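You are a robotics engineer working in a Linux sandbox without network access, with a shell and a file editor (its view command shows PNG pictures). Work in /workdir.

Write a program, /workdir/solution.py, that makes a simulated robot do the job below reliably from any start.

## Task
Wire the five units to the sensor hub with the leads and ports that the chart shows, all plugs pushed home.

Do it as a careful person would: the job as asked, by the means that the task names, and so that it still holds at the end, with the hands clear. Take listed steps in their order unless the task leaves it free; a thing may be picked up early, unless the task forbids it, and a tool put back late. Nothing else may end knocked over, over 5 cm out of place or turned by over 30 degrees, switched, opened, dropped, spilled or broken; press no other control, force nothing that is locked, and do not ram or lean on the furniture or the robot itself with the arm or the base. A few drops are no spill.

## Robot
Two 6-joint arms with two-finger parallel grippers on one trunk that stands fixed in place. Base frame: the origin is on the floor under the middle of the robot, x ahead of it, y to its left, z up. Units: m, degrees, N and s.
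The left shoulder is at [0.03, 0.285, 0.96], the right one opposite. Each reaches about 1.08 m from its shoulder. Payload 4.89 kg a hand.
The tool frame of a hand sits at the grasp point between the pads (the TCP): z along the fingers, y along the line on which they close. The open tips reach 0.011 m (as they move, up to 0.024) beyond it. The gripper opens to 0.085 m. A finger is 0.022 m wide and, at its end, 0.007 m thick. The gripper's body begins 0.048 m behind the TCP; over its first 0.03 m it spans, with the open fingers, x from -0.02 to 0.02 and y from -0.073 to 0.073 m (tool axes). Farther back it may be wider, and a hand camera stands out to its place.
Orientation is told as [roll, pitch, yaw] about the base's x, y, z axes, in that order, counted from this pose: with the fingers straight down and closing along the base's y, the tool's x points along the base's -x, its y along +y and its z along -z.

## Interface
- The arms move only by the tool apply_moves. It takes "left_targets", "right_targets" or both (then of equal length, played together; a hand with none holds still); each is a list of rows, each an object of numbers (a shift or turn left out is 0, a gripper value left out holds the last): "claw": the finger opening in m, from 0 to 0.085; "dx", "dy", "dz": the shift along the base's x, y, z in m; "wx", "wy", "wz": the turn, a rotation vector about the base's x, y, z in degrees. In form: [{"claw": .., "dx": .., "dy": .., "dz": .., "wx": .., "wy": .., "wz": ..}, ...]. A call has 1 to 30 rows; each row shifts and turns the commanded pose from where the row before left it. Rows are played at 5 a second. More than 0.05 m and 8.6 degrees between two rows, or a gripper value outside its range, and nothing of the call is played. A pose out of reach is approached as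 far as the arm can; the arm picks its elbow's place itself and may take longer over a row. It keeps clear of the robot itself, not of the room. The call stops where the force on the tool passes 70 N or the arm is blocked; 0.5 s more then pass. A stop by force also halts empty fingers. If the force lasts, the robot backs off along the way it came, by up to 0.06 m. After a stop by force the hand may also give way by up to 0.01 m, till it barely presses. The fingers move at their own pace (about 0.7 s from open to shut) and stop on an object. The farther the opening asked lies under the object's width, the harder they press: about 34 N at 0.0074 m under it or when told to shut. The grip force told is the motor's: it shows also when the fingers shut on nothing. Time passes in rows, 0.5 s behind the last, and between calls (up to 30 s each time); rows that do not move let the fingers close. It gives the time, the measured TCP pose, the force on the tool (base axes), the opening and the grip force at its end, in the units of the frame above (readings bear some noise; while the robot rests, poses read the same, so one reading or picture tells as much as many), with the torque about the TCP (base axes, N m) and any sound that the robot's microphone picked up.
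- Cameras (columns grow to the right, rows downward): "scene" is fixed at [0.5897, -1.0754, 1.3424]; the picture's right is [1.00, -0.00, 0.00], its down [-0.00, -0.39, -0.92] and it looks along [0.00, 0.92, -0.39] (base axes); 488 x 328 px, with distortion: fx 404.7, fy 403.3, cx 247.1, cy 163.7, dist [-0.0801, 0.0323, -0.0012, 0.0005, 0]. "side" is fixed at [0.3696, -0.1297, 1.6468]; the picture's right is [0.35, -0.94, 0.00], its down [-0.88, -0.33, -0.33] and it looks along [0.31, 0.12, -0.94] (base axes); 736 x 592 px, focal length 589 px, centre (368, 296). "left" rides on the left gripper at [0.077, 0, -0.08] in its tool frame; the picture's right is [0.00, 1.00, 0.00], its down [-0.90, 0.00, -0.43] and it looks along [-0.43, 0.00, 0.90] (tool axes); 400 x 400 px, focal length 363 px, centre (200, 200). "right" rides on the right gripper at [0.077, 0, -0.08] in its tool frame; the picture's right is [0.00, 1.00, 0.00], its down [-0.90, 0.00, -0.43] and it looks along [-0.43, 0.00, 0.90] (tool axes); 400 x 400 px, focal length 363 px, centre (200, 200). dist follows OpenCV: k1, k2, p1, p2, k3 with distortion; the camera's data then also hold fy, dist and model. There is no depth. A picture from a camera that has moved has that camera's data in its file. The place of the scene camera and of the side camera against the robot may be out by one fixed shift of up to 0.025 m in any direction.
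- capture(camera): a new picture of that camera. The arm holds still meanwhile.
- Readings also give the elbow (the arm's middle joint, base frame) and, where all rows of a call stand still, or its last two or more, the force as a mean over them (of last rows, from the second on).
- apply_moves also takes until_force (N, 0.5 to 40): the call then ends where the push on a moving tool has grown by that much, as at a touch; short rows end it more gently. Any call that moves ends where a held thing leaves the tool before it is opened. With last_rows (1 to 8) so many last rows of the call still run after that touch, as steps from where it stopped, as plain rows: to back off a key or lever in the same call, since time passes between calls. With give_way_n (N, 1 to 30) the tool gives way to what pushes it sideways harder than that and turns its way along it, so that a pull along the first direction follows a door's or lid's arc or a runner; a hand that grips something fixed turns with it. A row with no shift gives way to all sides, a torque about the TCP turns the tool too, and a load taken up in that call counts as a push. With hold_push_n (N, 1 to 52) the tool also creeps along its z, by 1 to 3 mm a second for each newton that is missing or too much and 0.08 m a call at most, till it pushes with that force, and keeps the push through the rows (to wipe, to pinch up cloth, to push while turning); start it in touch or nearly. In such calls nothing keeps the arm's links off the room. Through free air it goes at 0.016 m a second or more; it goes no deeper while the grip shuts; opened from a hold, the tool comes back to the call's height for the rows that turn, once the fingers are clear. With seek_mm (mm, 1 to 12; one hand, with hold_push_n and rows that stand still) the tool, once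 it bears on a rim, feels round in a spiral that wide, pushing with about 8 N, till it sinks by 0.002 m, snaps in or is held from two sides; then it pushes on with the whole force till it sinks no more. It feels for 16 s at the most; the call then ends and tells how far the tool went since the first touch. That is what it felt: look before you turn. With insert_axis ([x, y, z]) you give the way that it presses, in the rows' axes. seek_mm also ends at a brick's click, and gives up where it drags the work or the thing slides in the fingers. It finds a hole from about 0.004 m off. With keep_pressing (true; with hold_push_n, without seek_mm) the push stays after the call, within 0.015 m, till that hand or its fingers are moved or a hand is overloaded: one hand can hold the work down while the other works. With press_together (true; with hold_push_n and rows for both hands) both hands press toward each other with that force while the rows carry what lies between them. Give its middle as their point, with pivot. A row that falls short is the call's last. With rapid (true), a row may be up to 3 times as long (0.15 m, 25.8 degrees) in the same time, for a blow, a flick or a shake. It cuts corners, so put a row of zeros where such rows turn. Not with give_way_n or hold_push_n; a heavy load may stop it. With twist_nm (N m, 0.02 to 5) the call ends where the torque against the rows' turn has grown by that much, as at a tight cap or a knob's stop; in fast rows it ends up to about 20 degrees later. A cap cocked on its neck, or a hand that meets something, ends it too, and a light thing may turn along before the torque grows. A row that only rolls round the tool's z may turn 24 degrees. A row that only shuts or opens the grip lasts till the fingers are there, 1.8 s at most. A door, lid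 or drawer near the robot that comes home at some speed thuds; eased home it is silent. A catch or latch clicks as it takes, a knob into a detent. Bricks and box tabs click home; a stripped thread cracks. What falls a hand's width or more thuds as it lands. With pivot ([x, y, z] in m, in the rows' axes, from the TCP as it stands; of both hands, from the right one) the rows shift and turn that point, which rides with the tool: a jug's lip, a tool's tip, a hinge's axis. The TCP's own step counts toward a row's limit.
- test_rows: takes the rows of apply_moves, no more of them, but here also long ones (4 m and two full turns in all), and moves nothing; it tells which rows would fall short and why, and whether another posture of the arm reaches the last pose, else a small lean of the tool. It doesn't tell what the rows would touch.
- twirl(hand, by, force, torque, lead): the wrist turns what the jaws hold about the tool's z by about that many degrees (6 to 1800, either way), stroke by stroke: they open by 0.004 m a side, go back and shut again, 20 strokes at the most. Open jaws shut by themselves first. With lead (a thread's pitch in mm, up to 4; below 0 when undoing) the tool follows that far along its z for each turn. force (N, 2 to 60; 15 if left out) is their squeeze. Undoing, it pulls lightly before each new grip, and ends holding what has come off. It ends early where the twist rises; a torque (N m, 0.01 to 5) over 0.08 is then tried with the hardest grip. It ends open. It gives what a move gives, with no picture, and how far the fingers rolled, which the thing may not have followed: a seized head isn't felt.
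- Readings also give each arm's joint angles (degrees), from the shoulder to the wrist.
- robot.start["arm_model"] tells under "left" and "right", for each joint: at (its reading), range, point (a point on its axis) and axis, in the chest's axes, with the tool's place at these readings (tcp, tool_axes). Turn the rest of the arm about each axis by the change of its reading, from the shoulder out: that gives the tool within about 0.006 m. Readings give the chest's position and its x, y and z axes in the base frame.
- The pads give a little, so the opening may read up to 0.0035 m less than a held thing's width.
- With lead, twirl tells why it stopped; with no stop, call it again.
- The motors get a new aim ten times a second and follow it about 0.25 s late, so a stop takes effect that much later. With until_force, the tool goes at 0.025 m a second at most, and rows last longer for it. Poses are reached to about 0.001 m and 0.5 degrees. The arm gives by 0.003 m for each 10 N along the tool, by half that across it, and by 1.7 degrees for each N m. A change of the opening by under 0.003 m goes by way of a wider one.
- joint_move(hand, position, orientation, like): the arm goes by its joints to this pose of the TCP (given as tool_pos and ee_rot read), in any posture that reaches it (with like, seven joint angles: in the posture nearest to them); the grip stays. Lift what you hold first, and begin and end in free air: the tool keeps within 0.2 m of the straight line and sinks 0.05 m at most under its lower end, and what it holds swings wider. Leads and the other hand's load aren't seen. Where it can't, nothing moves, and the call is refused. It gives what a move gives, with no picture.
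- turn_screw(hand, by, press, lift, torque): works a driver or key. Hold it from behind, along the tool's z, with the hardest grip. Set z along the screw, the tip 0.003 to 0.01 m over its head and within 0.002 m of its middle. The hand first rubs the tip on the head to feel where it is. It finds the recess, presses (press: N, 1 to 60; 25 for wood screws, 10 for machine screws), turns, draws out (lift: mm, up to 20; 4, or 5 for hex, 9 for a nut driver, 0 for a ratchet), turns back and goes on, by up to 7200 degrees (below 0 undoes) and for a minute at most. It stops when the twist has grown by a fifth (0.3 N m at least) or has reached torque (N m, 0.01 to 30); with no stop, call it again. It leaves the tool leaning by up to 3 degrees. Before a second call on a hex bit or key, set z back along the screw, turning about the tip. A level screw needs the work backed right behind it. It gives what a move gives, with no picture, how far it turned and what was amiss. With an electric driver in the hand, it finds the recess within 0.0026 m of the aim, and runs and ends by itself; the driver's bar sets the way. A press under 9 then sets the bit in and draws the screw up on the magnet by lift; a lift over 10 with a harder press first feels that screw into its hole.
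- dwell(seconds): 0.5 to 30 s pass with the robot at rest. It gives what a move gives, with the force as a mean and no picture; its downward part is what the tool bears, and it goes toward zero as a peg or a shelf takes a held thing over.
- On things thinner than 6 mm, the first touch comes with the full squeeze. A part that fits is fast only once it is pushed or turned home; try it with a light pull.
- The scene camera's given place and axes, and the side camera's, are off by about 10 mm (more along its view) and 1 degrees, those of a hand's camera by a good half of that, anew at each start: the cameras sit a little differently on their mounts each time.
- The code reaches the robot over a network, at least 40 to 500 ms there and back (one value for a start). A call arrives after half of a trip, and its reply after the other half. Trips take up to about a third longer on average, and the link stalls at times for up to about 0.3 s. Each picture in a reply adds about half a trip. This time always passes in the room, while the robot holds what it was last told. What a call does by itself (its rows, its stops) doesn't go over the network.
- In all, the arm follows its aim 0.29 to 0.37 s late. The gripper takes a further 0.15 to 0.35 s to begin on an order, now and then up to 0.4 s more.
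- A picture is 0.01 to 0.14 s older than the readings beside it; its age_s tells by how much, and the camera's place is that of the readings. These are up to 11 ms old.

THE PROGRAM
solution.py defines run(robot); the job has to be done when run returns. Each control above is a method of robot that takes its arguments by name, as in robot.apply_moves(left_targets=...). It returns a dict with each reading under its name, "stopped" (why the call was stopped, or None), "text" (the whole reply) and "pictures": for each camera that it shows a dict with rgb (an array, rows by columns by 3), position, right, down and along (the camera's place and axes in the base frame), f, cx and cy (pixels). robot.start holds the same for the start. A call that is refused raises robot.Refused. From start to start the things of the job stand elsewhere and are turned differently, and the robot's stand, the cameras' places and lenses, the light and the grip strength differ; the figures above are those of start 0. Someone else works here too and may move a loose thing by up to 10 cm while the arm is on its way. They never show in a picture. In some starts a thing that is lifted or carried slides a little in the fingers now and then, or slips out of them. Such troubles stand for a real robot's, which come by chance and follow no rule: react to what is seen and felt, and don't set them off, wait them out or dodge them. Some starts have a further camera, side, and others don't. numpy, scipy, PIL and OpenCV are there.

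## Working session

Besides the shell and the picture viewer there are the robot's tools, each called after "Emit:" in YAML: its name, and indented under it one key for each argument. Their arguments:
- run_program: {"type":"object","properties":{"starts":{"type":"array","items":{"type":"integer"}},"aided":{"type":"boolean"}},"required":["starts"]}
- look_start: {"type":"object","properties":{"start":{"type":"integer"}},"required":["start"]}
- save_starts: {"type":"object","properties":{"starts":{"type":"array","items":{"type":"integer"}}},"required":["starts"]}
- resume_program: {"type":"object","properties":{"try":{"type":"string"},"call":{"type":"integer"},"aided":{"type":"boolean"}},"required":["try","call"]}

Start 0 reads:
t: 0.0
left_tool_pos: [0.5323, 0.176, 1.0929]
left_ee_rot: [0.0, 0.0, 0.0]
left_contact_force: [0.4, -0.1, 0.3]
left_moment: [0.03, -0.02, 0.02]
left_opening: 0.0852
left_gripper_force: 0.1
left_joint angles: [12.7, 3.4, 0.0, 93.8, 97.2, 90.0, 12.7]
left_elbow: [0.0848, 0.4071, 1.3841]
right_tool_pos: [0.6149, -0.271, 1.0209]
right_ee_rot: [0.0, 0.0, 0.0]
right_contact_force: [0.1, 0.7, -0.4]
right_moment: [-0.02, 0.0, 0.0]
right_opening: 0.085
right_gripper_force: 0.1
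right_joint angles: [1.6, 11.4, 0.0, 95.5, 106.9, 90.0, 1.6]
right_elbow: [0.1439, -0.412, 1.3761]
chest position: [-0.0, -0.0001, 0.96]
chest axes: [[1.0, -0.0002, 0.0], [0.0002, 1.0, 0.0], [0.0, 0.0, 1.0]]
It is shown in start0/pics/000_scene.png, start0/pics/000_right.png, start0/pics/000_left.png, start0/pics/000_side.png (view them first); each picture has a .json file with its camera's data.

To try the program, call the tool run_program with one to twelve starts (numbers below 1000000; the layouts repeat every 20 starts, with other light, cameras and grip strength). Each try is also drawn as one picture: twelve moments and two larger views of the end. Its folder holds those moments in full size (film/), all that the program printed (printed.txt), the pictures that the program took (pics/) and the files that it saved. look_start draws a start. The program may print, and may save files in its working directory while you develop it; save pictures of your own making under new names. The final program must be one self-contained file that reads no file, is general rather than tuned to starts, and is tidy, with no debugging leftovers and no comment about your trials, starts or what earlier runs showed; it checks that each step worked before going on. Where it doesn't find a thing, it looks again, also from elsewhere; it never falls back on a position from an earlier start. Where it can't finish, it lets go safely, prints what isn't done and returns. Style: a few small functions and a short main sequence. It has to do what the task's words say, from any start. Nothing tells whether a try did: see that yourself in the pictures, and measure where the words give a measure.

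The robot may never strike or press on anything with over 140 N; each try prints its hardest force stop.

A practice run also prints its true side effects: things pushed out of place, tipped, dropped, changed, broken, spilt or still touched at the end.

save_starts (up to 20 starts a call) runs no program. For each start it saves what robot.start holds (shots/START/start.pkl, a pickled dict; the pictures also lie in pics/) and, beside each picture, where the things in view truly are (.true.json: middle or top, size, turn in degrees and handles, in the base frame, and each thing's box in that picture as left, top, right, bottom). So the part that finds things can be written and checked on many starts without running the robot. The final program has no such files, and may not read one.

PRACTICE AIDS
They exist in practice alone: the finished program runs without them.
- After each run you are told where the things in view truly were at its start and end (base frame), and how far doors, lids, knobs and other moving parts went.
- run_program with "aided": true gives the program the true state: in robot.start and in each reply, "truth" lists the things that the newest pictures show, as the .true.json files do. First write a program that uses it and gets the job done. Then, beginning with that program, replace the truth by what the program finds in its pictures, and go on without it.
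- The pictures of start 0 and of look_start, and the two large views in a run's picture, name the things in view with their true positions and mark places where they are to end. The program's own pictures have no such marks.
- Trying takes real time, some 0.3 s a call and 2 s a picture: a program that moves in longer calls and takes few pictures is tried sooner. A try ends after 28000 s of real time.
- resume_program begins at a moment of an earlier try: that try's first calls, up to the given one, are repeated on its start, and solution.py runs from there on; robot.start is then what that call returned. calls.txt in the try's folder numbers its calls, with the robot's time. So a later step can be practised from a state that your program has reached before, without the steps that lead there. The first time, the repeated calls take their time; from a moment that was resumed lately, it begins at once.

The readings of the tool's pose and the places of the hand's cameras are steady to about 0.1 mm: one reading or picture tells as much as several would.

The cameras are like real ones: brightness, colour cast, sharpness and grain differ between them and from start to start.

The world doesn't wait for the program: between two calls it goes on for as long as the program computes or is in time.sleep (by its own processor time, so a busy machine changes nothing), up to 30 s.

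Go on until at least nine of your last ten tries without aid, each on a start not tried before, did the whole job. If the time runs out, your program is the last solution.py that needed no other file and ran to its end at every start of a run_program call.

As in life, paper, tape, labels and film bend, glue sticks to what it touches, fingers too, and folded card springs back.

```bash
cd /workdir; ls -laR . | head -60; cat start0/pics/*.json
```

```text
.:
total 16
drwxr-xr-x  4 agent agent 4096 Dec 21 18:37 .
drwxr-xr-x 22 root  root  4096 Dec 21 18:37 ..
drwxr-xr-x  2 agent agent 4096 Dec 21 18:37 pics
drwxr-xr-x  3 agent agent 4096 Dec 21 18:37 start0

./pics:
total 8
drwxr-xr-x 2 agent agent 4096 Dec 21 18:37 .
drwxr-xr-x 4 agent agent 4096 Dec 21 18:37 ..

./start0:
total 12
drwxr-xr-x 3 agent agent 4096 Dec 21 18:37 .
drwxr-xr-x 4 agent agent 4096 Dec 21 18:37 ..
drwxr-xr-x 2 agent agent 4096 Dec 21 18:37 pics

./start0/pics:
total 1248
drwxr-xr-x 2 agent agent   4096 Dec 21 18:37 .
drwxr-xr-x 3 agent agent   4096 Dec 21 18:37 ..
-rw-r--r-- 1 agent agent    196 Jan  1  1970 000_left.json
-rw-r--r-- 1 agent agent 232935 Jan  1  1970 000_left.png
-rw-r--r-- 1 agent agent    196 Jan  1  1970 000_right.json
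-rw-r--r-- 1 agent agent 201625 Jan  1  1970 000_right.png
-rw-r--r-- 1 agent agent    274 Jan  1  1970 000_scene.json
-rw-r--r-- 1 agent agent 250010 Jan  1  1970 000_scene.png
-rw-r--r-- 1 agent agent    197 Jan  1  1970 000_side.json
-rw-r--r-- 1 agent agent 560166 Jan  1  1970 000_side.png
{"position": [0.4551, 0.1768, 1.173], "right": [0.0002, 1.0, -0.0002], "down": [0.9025, -0.0001, 0.4306], "along": [0.4306, -0.0003, -0.9025], "f": 363.4, "cx": 200.0, "cy": 200.0, "age_s": 0.045}{"position": [0.5384, -0.2711, 1.1009], "right": [0.0005, 1.0, 0.0004], "down": [0.9025, -0.0006, 0.4307], "along": [0.4307, 0.0001, -0.9025], "f": 363.4, "cx": 200.0, "cy": 200.0, "age_s": 0.022}{"position": [0.5897, -1.0754, 1.3424], "right": [1.0, -0.0045, 0.0], "down": [-0.0018, -0.3946, -0.9189], "along": [0.0042, 0.9189, -0.3946], "f": 404.7, "cx": 247.1, "cy": 163.7, "fy": 403.3, "dist": [-0.0801, 0.0323, -0.0012, 0.0005, 0], "model": "radial", "age_s": 0.05}{"position": [0.3696, -0.1297, 1.6468], "right": [0.3544, -0.9351, 0.0], "down": [-0.8836, -0.3349, -0.3272], "along": [0.306, 0.116, -0.9449], "f": 589.3, "cx": 368.0, "cy": 296.0, "age_s": 0.042}
```

View /workdir/start0/pics/000_scene.png

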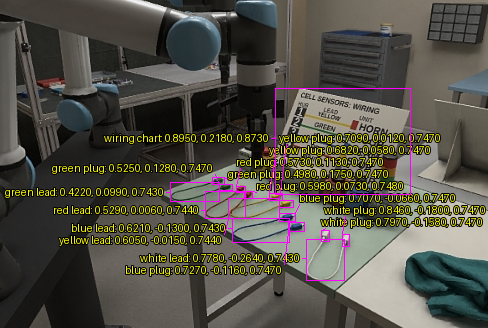

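View /workdir/start0/pics/000_side.png

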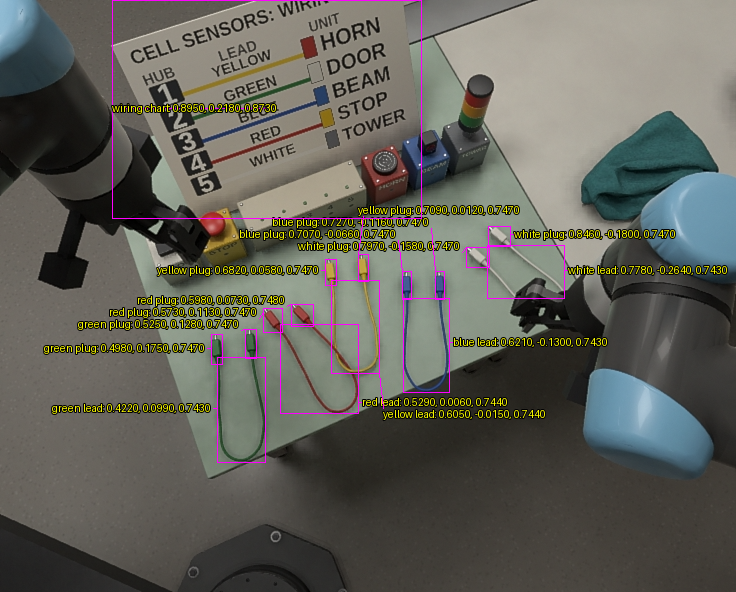

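View /workdir/start0/pics/000_left.png

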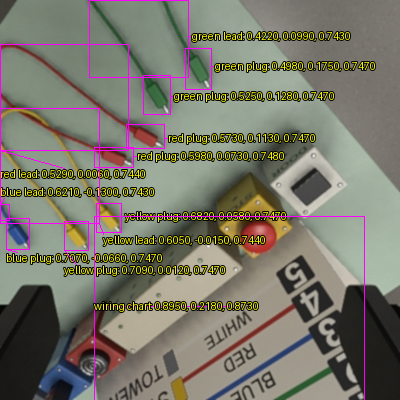

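View /workdir/start0/pics/000_right.png

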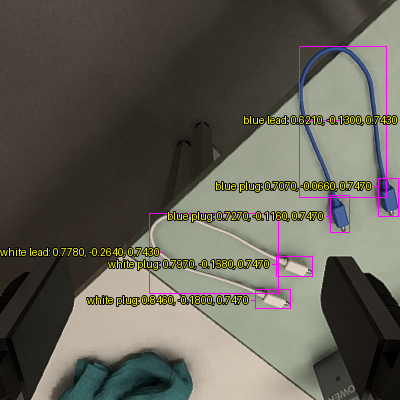

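Emit:
save_starts:
  starts: [0,1,2,3,4,5,6,7,8,9,10,11,12,13,14,15,16,17,18,19]

```text
shots/0: start.pkl, pics/000_scene.true.json, pics/000_right.true.json, pics/000_left.true.json, pics/000_side.true.json
shots/1: start.pkl, pics/000_scene.true.json, pics/000_right.true.json, pics/000_left.true.json, pics/000_side.true.json
shots/2: start.pkl, pics/000_scene.true.json, pics/000_right.true.json, pics/000_left.true.json, pics/000_side.true.json
shots/3: start.pkl, pics/000_scene.true.json, pics/000_right.true.json, pics/000_left.true.json, pics/000_side.true.json
shots/4: start.pkl, pics/000_scene.true.json, pics/000_right.true.json, pics/000_left.true.json, pics/000_side.true.json
shots/5: start.pkl, pics/000_scene.true.json, pics/000_right.true.json, pics/000_left.true.json, pics/000_side.true.json
shots/6: start.pkl, pics/000_scene.true.json, pics/000_right.true.json, pics/000_left.true.json, pics/000_side.true.json
shots/7: start.pkl, pics/000_scene.true.json, pics/000_right.true.json, pics/000_left.true.json, pics/000_side.true.json
shots/8: start.pkl, pics/000_scene.true.json, pics/000_right.true.json, pics/000_left.true.json, pics/000_side.true.json
shots/9: start.pkl, pics/000_scene.true.json, pics/000_right.true.json, pics/000_left.true.json, pics/000_side.true.json
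shots/10: start.pkl, pics/000_scene.true.json, pics/000_right.true.json, pics/000_left.true.json, pics/000_side.true.json
shots/11: start.pkl, pics/000_scene.true.json, pics/000_right.true.json, pics/000_left.true.json, pics/000_side.true.json
shots/12: start.pkl, pics/000_scene.true.json, pics/000_right.true.json, pics/000_left.true.json, pics/000_side.true.json
shots/13: start.pkl, pics/000_scene.true.json, pics/000_right.true.json, pics/000_left.true.json, pics/000_side.true.json
shots/14: start.pkl, pics/000_scene.true.json, pics/000_right.true.json, pics/000_left.true.json, pics/000_side.true.json
shots/15: start.pkl, pics/000_scene.true.json, pics/000_right.true.json, pics/000_left.true.json, pics/000_side.true.json
shots/16: start.pkl, pics/000_scene.true.json, pics/000_right.true.json, pics/000_left.true.json, pics/000_side.true.json
shots/17: start.pkl, pics/000_scene.true.json, pics/000_right.true.json, pics/000_left.true.json, pics/000_side.true.json
shots/18: start.pkl, pics/000_scene.true.json, pics/000_right.true.json, pics/000_left.true.json, pics/000_side.true.json
shots/19: start.pkl, pics/000_scene.true.json, pics/000_right.true.json, pics/000_left.true.json, pics/000_side.true.json
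```

```bash
cd /workdir; nproc; free -g; python3 -c "
import sys; print(sys.version)
import numpy, scipy, cv2, PIL; print(numpy.__version__, scipy.__version__, cv2.__version__, PIL.__version__)"; pip list 2>/dev/null; fc-list | head -30
```

```text
2
               total        used        free      shared  buff/cache   available
Mem:               3           0           3           0           0           3
Swap:              0           0           0
3.13.15 (main, Aug  5 2026, 12:25:43) [GCC 15.3.0]
2.3.5 1.16.1 4.12.0 12.3.0bash: fc-list: command not found
```

View /workdir/shots/0/pics/000_side.png

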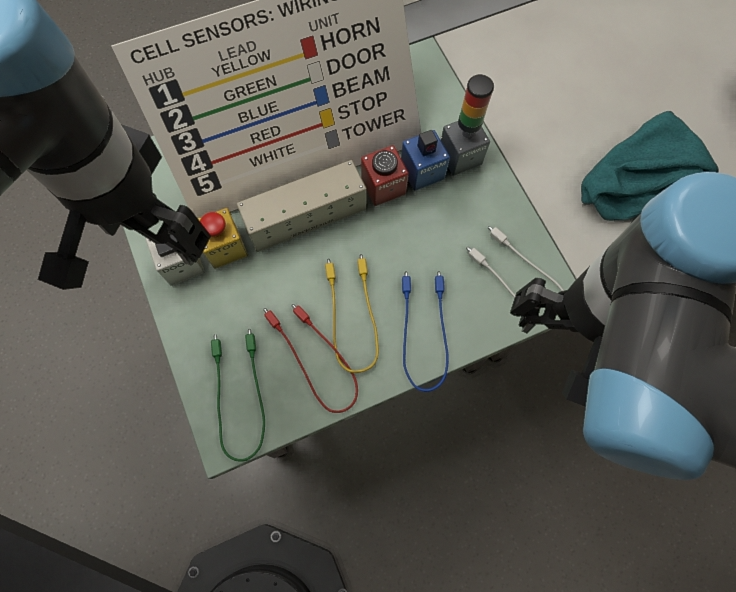

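```bash
cd /workdir; mkdir -p v; cat > mont.py <<'E'
import cv2, numpy as np
def mont(ims, cols, path, labels=None):
    h=max(i.shape[0] for i in ims); w=max(i.shape[1] for i in ims)
    rows=(len(ims)+cols-1)//cols
    out=np.zeros((rows*h,cols*w,3),np.uint8)
    for k,i in enumerate(ims):
        if i.ndim==2: i=cv2.cvtColor(i,cv2.COLOR_GRAY2BGR)
        r,c=divmod(k,cols); out[r*h:r*h+i.shape[0],c*w:c*w+i.shape[1]]=i
        if labels: cv2.putText(out,str(labels[k]),(c*w+4,r*h+16),0,0.55,(0,255,255),1,cv2.LINE_AA)
    cv2.imwrite(path,out)
E
python3 -c "
from mont import *
for j in range(4):
    ks=list(range(1+j*5,min(20,6+j*5)))[:5]
for j,ks in enumerate([[1,2,3,4],[5,6,7,8],[9,10,11,12],[13,14,15,16],[17,18,19]]):
    mont([cv2.imread(f'shots/{k}/pics/000_side.png') for k in ks],2,f'v/side{j}.png',ks)
mont([cv2.imread(f'shots/{k}/pics/000_scene.png') for k in range(12)],3,'v/scene0.png',list(range(12)))
"
```

```text
(no output)
```

View /workdir/v/side0.png

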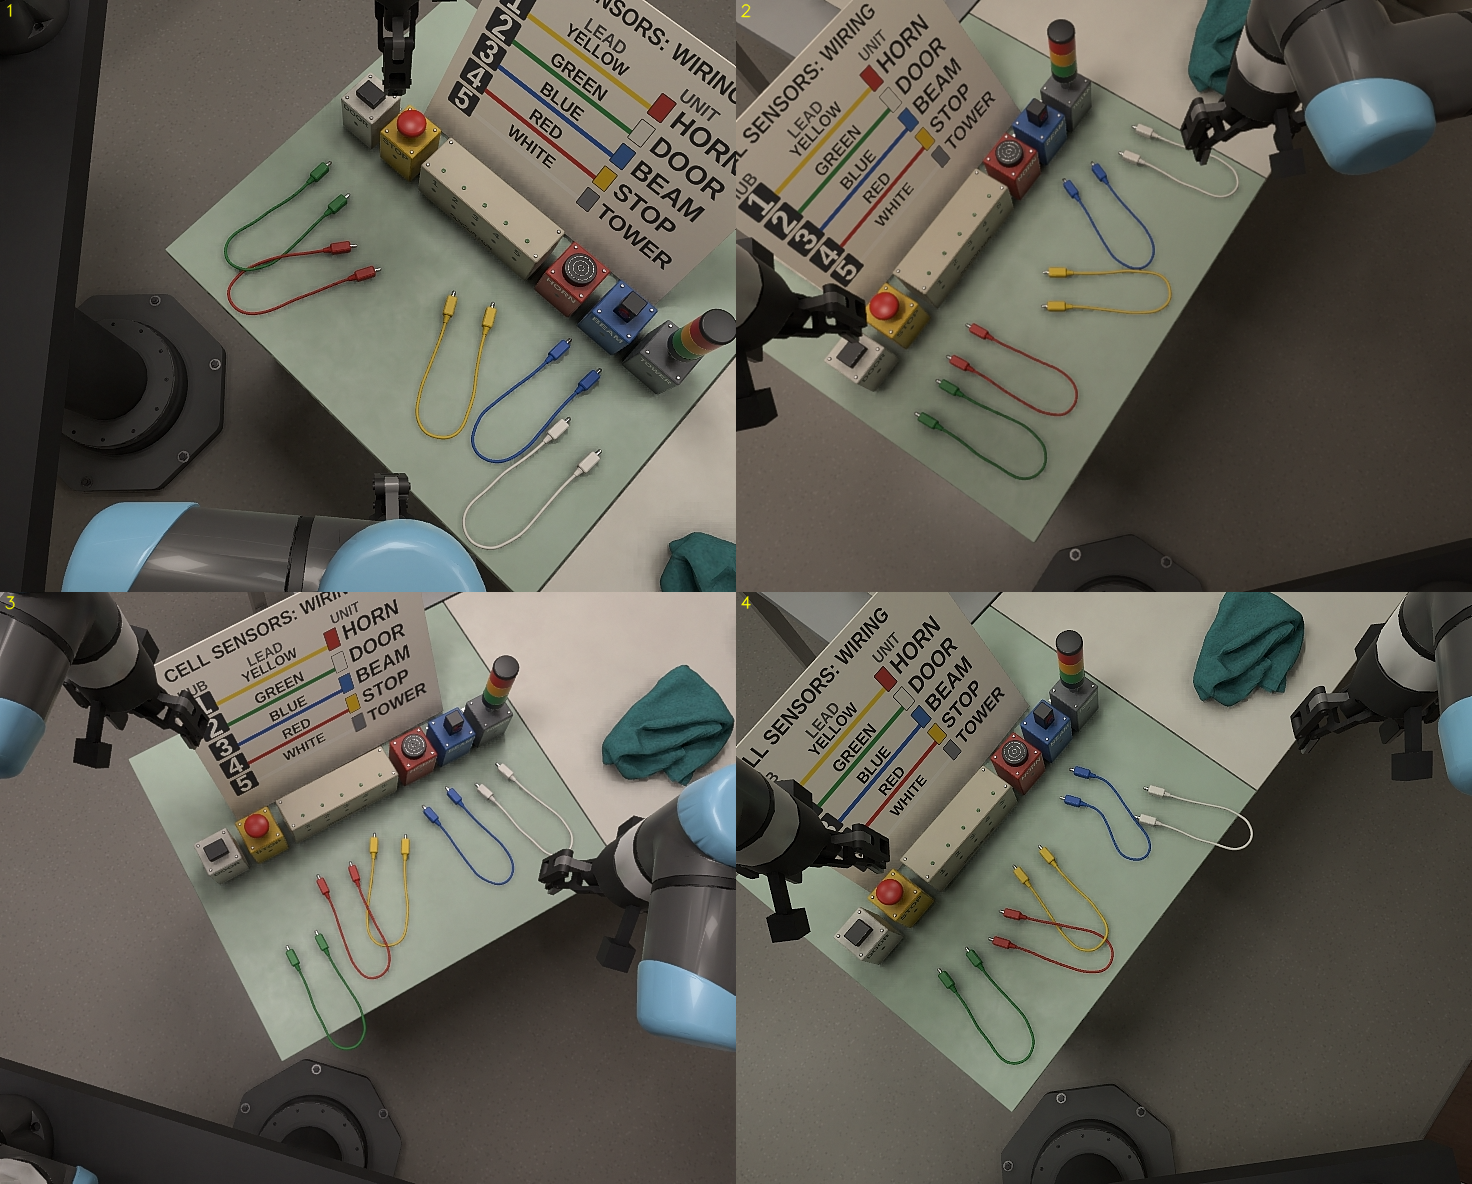

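View /workdir/v/side1.png

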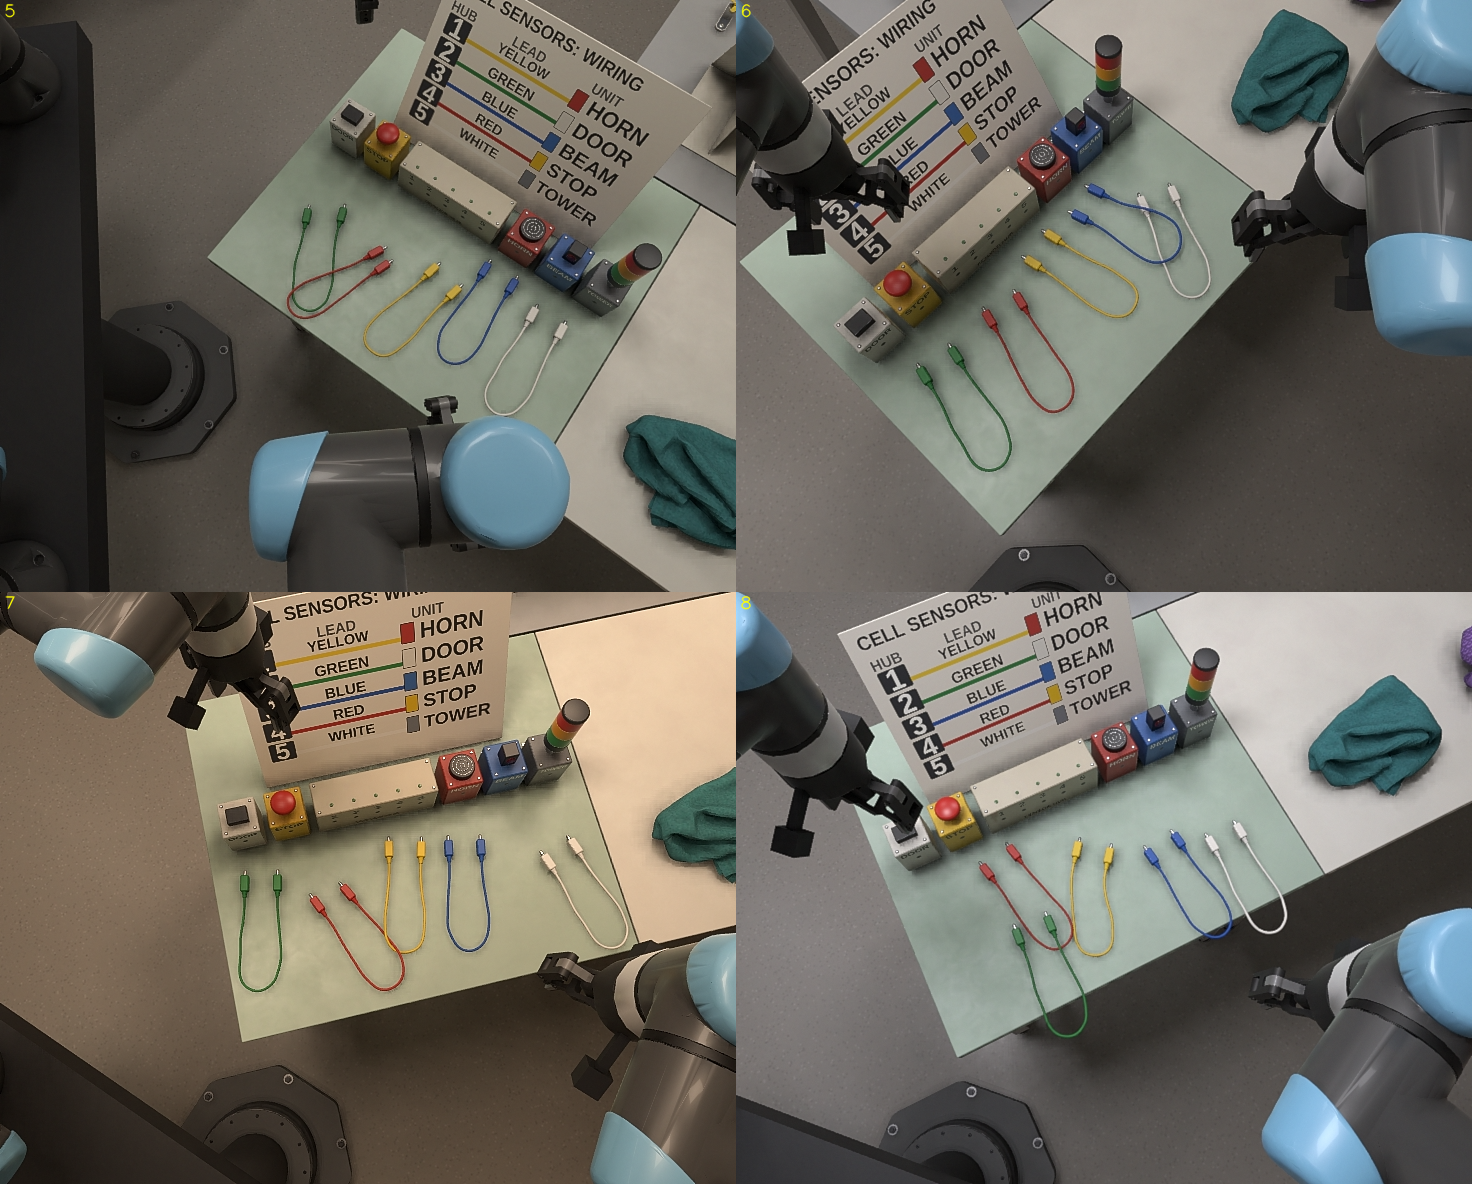

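View /workdir/v/scene0.png

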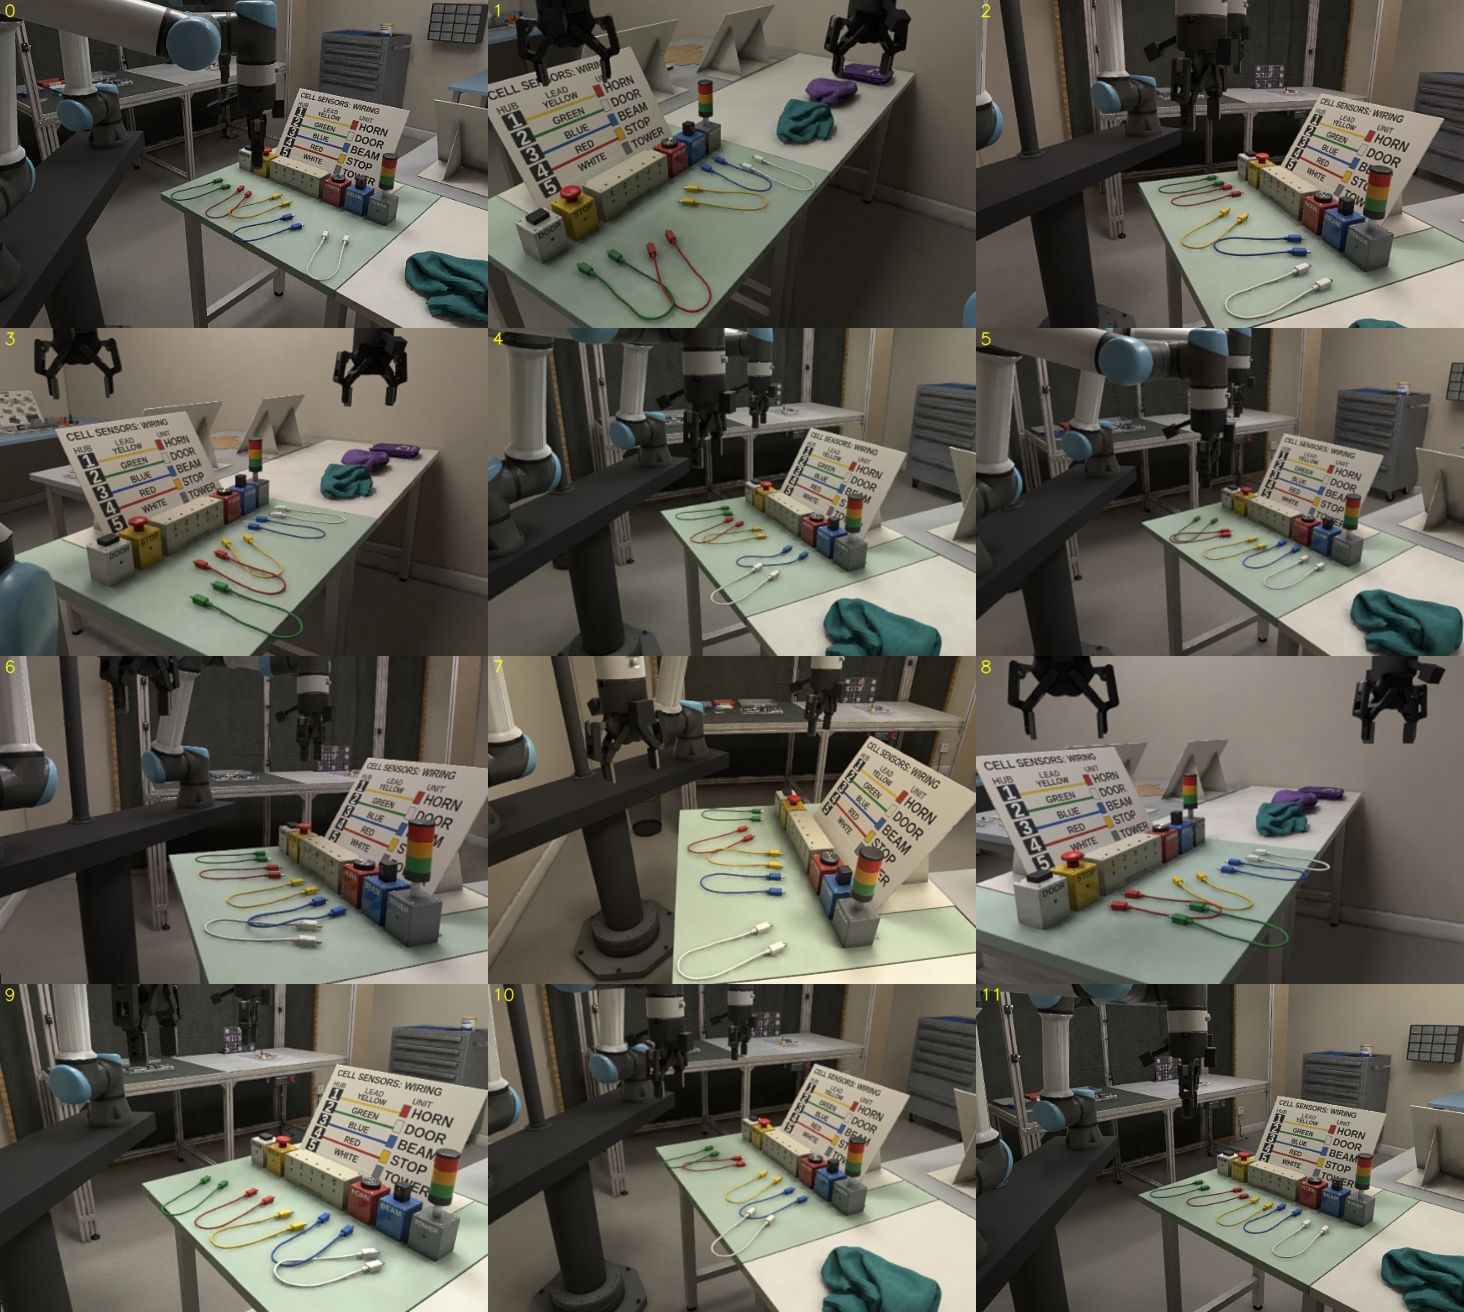

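View /workdir/v/side2.png

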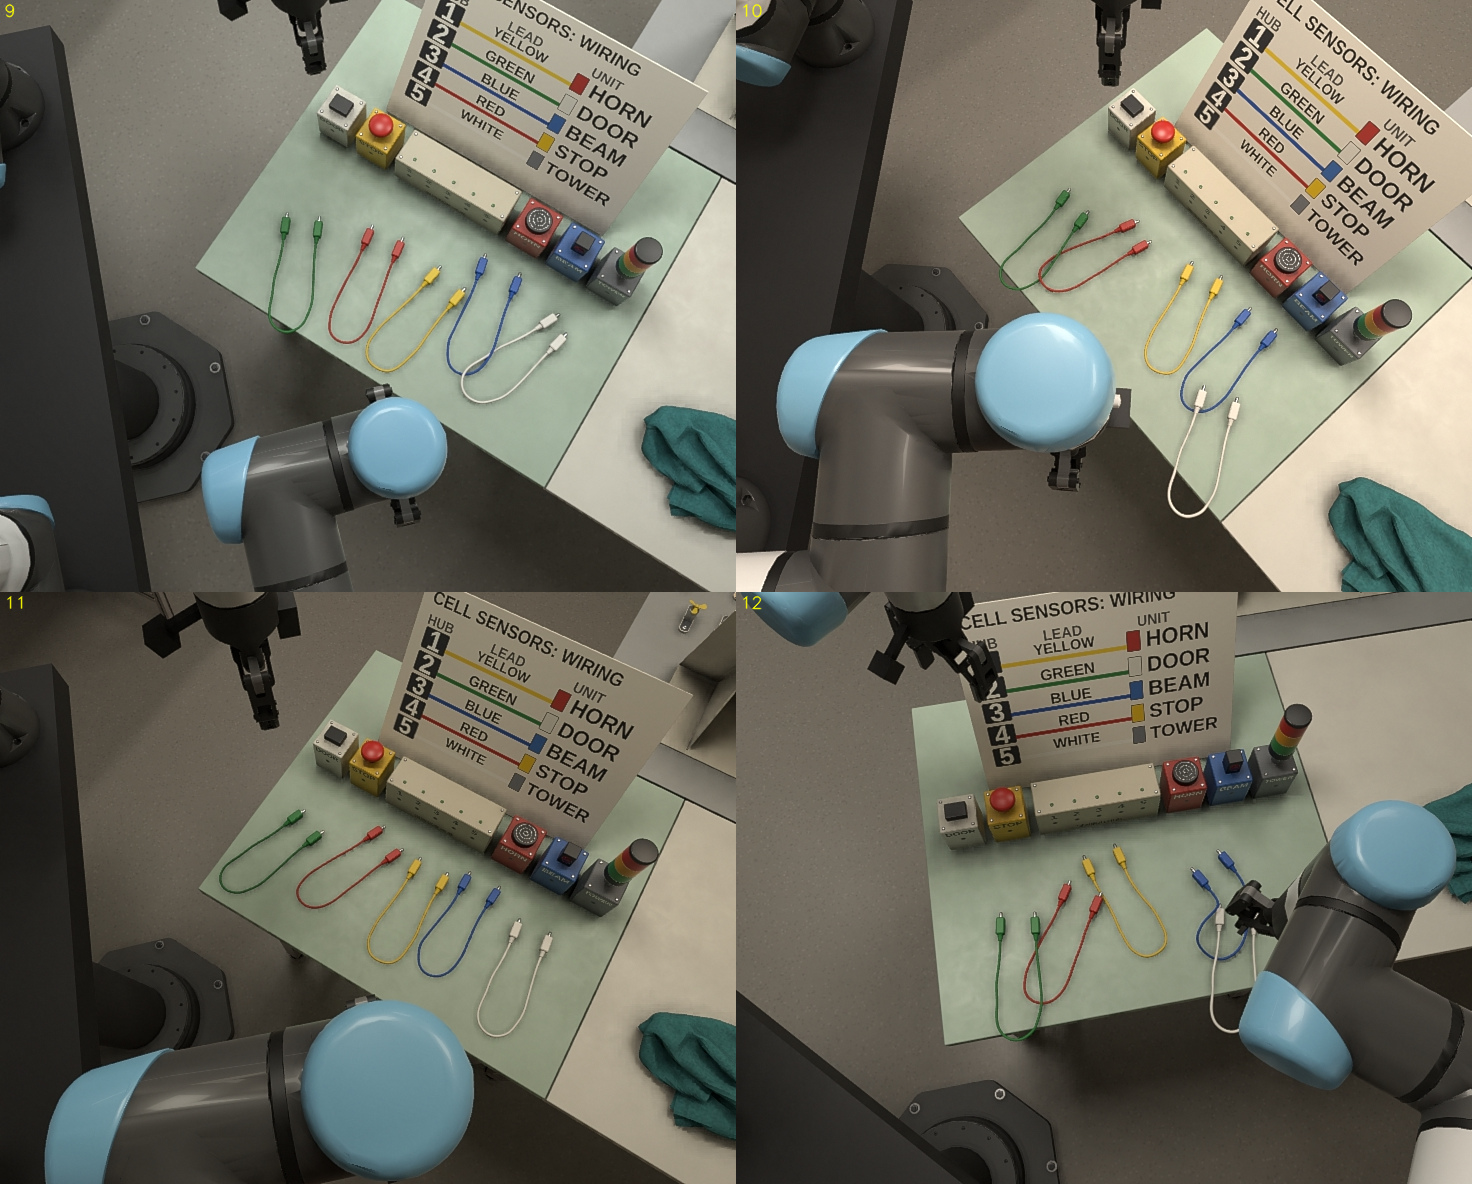

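View /workdir/v/side3.png

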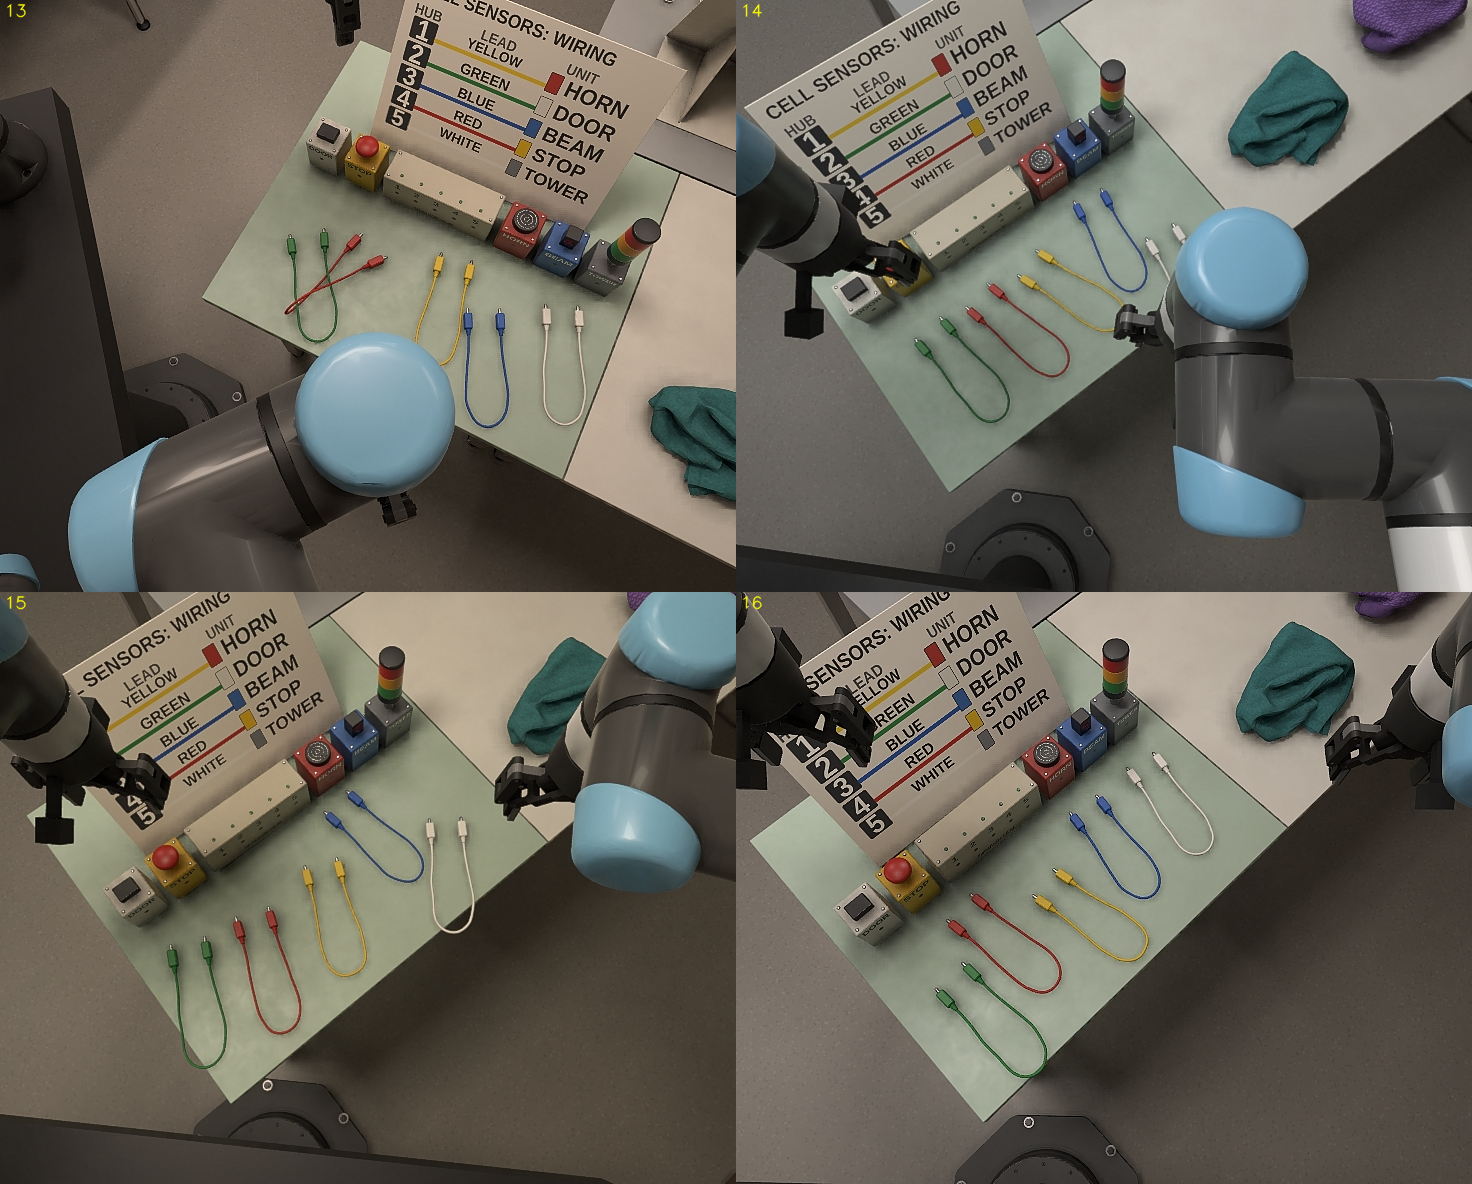

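View /workdir/v/side4.png

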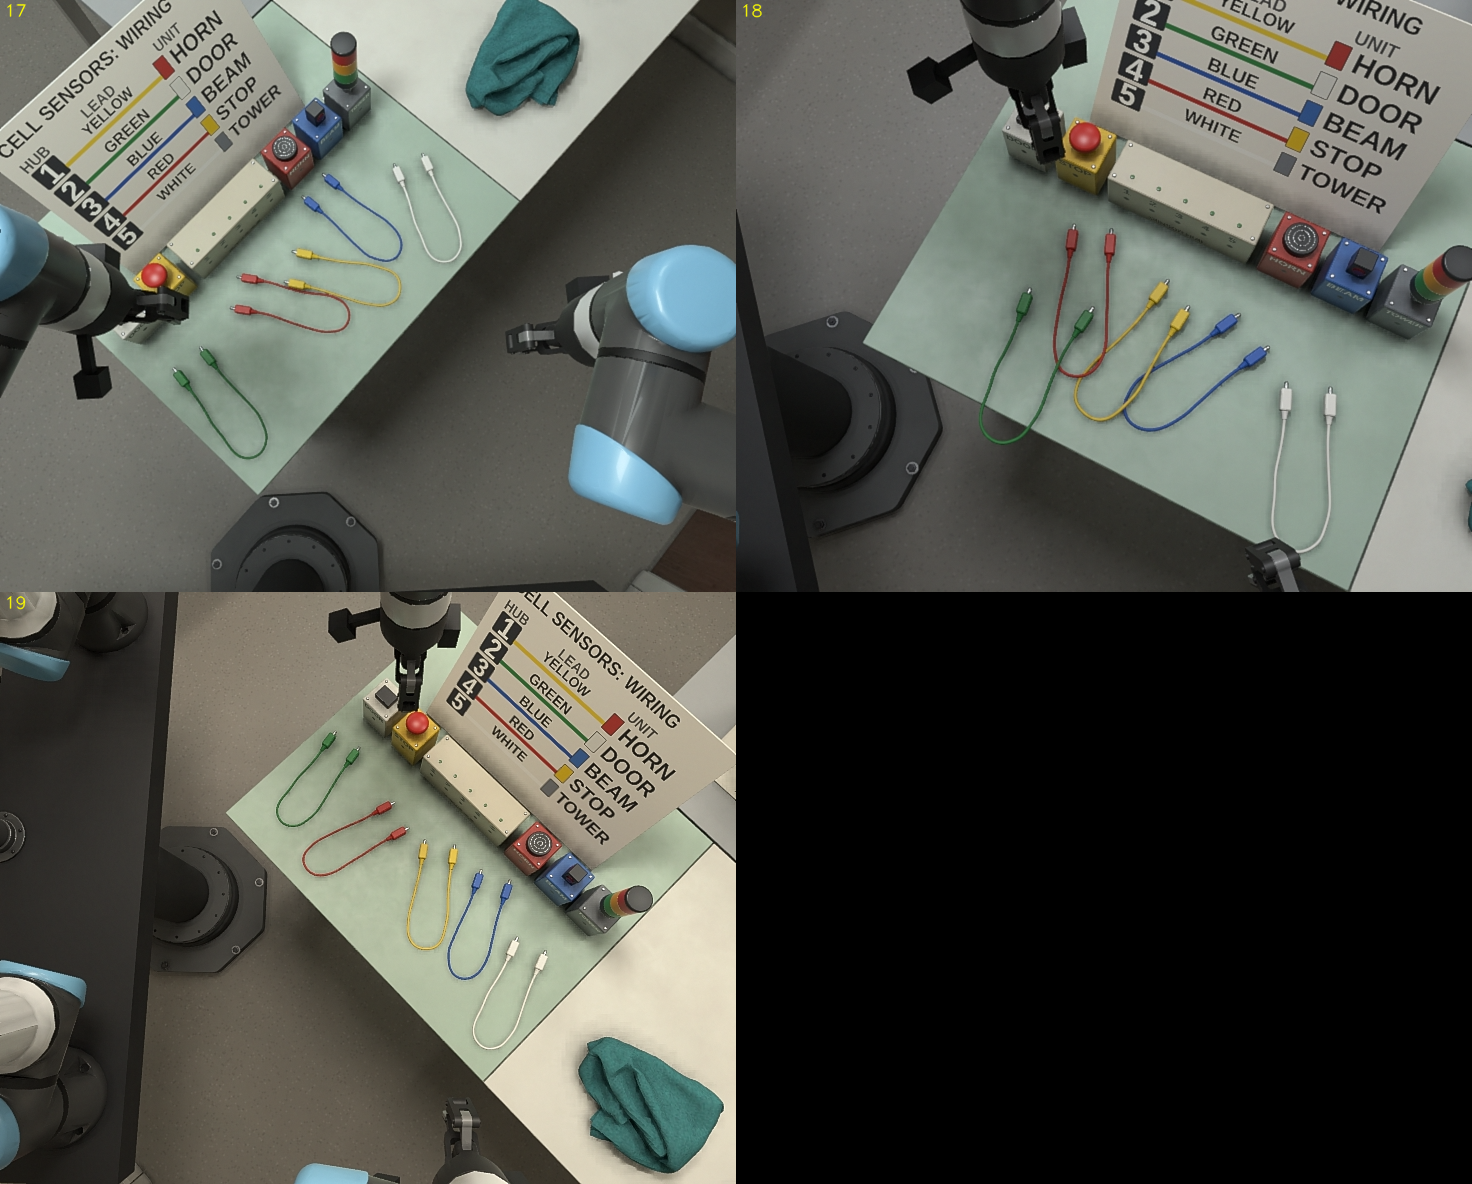

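```bash
cd /workdir; python3 -c "
import json,pickle,glob,numpy as np
for k in range(20):
    s=pickle.load(open(f'shots/{k}/start.pkl','rb'))
    th={}
    for f in glob.glob(f'shots/{k}/pics/*.true.json'):
        for t in json.load(open(f))['things']:
            th[(t['name'],tuple(t['centre']))]=t
    ch=[t for t in th.values() if t['name']=='wiring chart'][0]
    print(k,ch['centre'],ch['yaw'],ch['size'],s['left_tool_pos'],s['right_tool_pos'],s['left_ee_rot'],s['right_ee_rot'],s['pictures']['left']['f'],s['pictures']['left']['rgb'].shape,list(s['pictures']), set(n for n,_ in th)-{c+' '+x for c in ['red','green','blue','white','yellow'] for x in ['lead','plug']})
"
```

```text
0 [0.895, 0.218, 0.873] -46.0 [0.42, 0.193, 0.265] [0.5323, 0.176, 1.0929] [0.6149, -0.271, 1.0209] [0.0, 0.0, 0.0] [0.0, 0.0, 0.0] 363.4 (400, 400, 3) ['scene', 'right', 'left', 'side'] {'wiring chart'}
1 [0.865, 0.186, 0.873] -45.0 [0.42, 0.193, 0.265] [0.593, 0.1535, 1.064] [0.5772, -0.3372, 1.0584] [0.0, 0.0, 0.0] [0.0, 0.0, 0.0] 363.4 (400, 400, 3) ['scene', 'right', 'left', 'side'] {'wiring chart'}
2 [0.865, 0.186, 0.873] -45.0 [0.42, 0.193, 0.265] [0.5177, 0.2148, 1.0721] [0.6571, -0.268, 1.0285] [0.0, 0.0, 0.0] [0.0, 0.0, 0.0] 363.4 (400, 400, 3) ['scene', 'right', 'left', 'side'] {'wiring chart'}
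3 [0.863, 0.184, 0.873] -44.0 [0.42, 0.193, 0.265] [0.6415, 0.2847, 1.0846] [0.5914, -0.26, 1.061] [0.0, 0.0, 0.0] [0.0, 0.0, 0.0] 363.4 (400, 400, 3) ['scene', 'right', 'left', 'side'] {'wiring chart'}
4 [0.862, 0.185, 0.873] -42.0 [0.42, 0.193, 0.265] [0.6031, 0.1862, 1.0474] [0.6691, -0.3945, 1.0862] [0.0, -0.1, 0.0] [0.0, 0.0, 0.0] 363.4 (400, 400, 3) ['scene', 'right', 'left', 'side'] {'wiring chart'}
5 [0.929, 0.179, 0.873] -46.0 [0.42, 0.193, 0.265] [0.6579, 0.2585, 1.0939] [0.6578, -0.3359, 1.0356] [0.0, 0.0, 0.0] [0.0, 0.0, 0.0] 363.4 (400, 400, 3) ['scene', 'right', 'left', 'side'] {'wiring chart'}
6 [0.858, 0.111, 0.873] -44.0 [0.42, 0.193, 0.265] [0.6439, 0.1243, 1.0139] [0.5426, -0.3459, 1.1083] [0.0, 0.0, 0.0] [0.0, 0.0, 0.0] 363.4 (400, 400, 3) ['scene', 'right', 'left', 'side'] {'wiring chart'}
7 [0.905, 0.225, 0.873] -45.0 [0.42, 0.193, 0.265] [0.6954, 0.2797, 1.0339] [0.5929, -0.2438, 1.0414] [0.0, 0.0, 0.0] [0.0, 0.0, 0.0] 363.4 (400, 400, 3) ['scene', 'right', 'left', 'side'] {'wiring chart'}
8 [0.9, 0.08, 0.873] -45.0 [0.42, 0.193, 0.265] [0.5534, 0.0896, 1.0505] [0.4939, -0.4402, 1.0399] [0.0, 0.0, 0.0] [0.0, 0.0, 0.0] 363.4 (400, 400, 3) ['scene', 'right', 'left', 'side'] {'wiring chart'}
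9 [0.9, 0.221, 0.873] -45.0 [0.42, 0.193, 0.265] [0.5667, 0.2719, 1.0821] [0.5508, -0.269, 1.1162] [0.0, 0.0, 0.0] [0.0, 0.0, 0.0] 363.4 (400, 400, 3) ['scene', 'right', 'left', 'side'] {'wiring chart'}
10 [0.9, 0.221, 0.873] -45.0 [0.42, 0.193, 0.265] [0.577, 0.215, 1.0567] [0.5676, -0.2374, 1.0618] [0.0, 0.0, 0.0] [0.0, 0.0, 0.0] 363.4 (400, 400, 3) ['scene', 'right', 'left', 'side'] {'wiring chart'}Traceback (most recent call last):
  File "<string>", line 9, in <module>
    ch=[t for t in th.values() if t['name']=='wiring chart'][0]
       ~~~~~~~~~~~~~~~~~~~~~~~~~~~~~~~~~~~~~~~~~~~~~~~~~~~~~^^^
IndexError: list index out of range
```

```bash
cd /workdir; cat > solution.py <<'E'
import numpy as np, time, pickle
from scipy.spatial.transform import Rotation as Rot
R0=np.diag([-1.,1,-1])
def pose(r,h):
    return np.array(r[h+'_tool_pos']), Rot.from_euler('xyz',r[h+'_ee_rot'],degrees=True).as_matrix()@R0
def ori(yaw,tilt):
    return Rot.from_euler('yz',[-tilt,yaw],degrees=True).as_matrix()@R0
class B:
    def __init__(s,robot):
        s.r=robot; s.last=robot.start
    def go(s,h,p,R,claw=None):
        p0,Rr=pose(s.last,h)
        w=Rot.from_matrix(R@Rr.T).as_rotvec(degrees=True); d=np.array(p)-p0
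        n=int(max(1,np.ceil(np.linalg.norm(d)/0.04),np.ceil(np.linalg.norm(w)/7)))
        row=dict(zip(['dx','dy','dz','wx','wy','wz'],map(float,np.r_[d,w]/n)))
        if claw is not None: row['claw']=claw
        t=time.time()
        s.last=s.r.apply_moves(**{h+'_targets':[row]*n})
        print('move',round(time.time()-t,2),list(s.last['pictures']),s.last['stopped'],np.round(pose(s.last,h)[0]-p,4), s.last[h+'_joint angles'])
        return s.last
def run(robot):
    b=B(robot)
    print([a for a in dir(robot) if not a.startswith('_')])
    r=b.go('left',[0.4,0.5,1.1],ori(0,0))
    print(r['text']); print({k:v for k,v in r.items() if k not in('pictures','text')})
    a=np.radians(44); n=np.array([np.cos(a),np.sin(a),0]); u=np.array([n[1],-n[0],0]); z=np.array([0,0,1.])
    c=np.array([0.765,0.11,0.74])
    log=[]
    for (du,dn,dz,yaw,tilt,claw) in [(0,-0.25,0.25,44,20,.085),(0,-0.12,0.12,44,25,.085),(0,-0.08,0.07,44,25,0.03),(-0.18,-0.08,0.07,44,25,0.014),(0.17,-0.08,0.07,44,25,0.0),(0.25,-0.08,0.07,44,25,0.085),(0.0,-0.12,0.06,44,0,0.085),(0.0,-0.11,0.04,90,0,0.085),(0,-0.1,0.2,44,35,0.085)]:
        b.go('right',c+du*u+dn*n+dz*z,ori(yaw,tilt),claw)
        t=time.time()
        r=robot.capture(camera='right')
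        print('cap',round(time.time()-t,2),list(r['pictures']))
        log.append(r)
    print(r['text']); print({k:v for k,v in r.items() if k not in('pictures','text')})
    pickle.dump(log,open('log.pkl','wb'))
E
```

```text
(no output)
```

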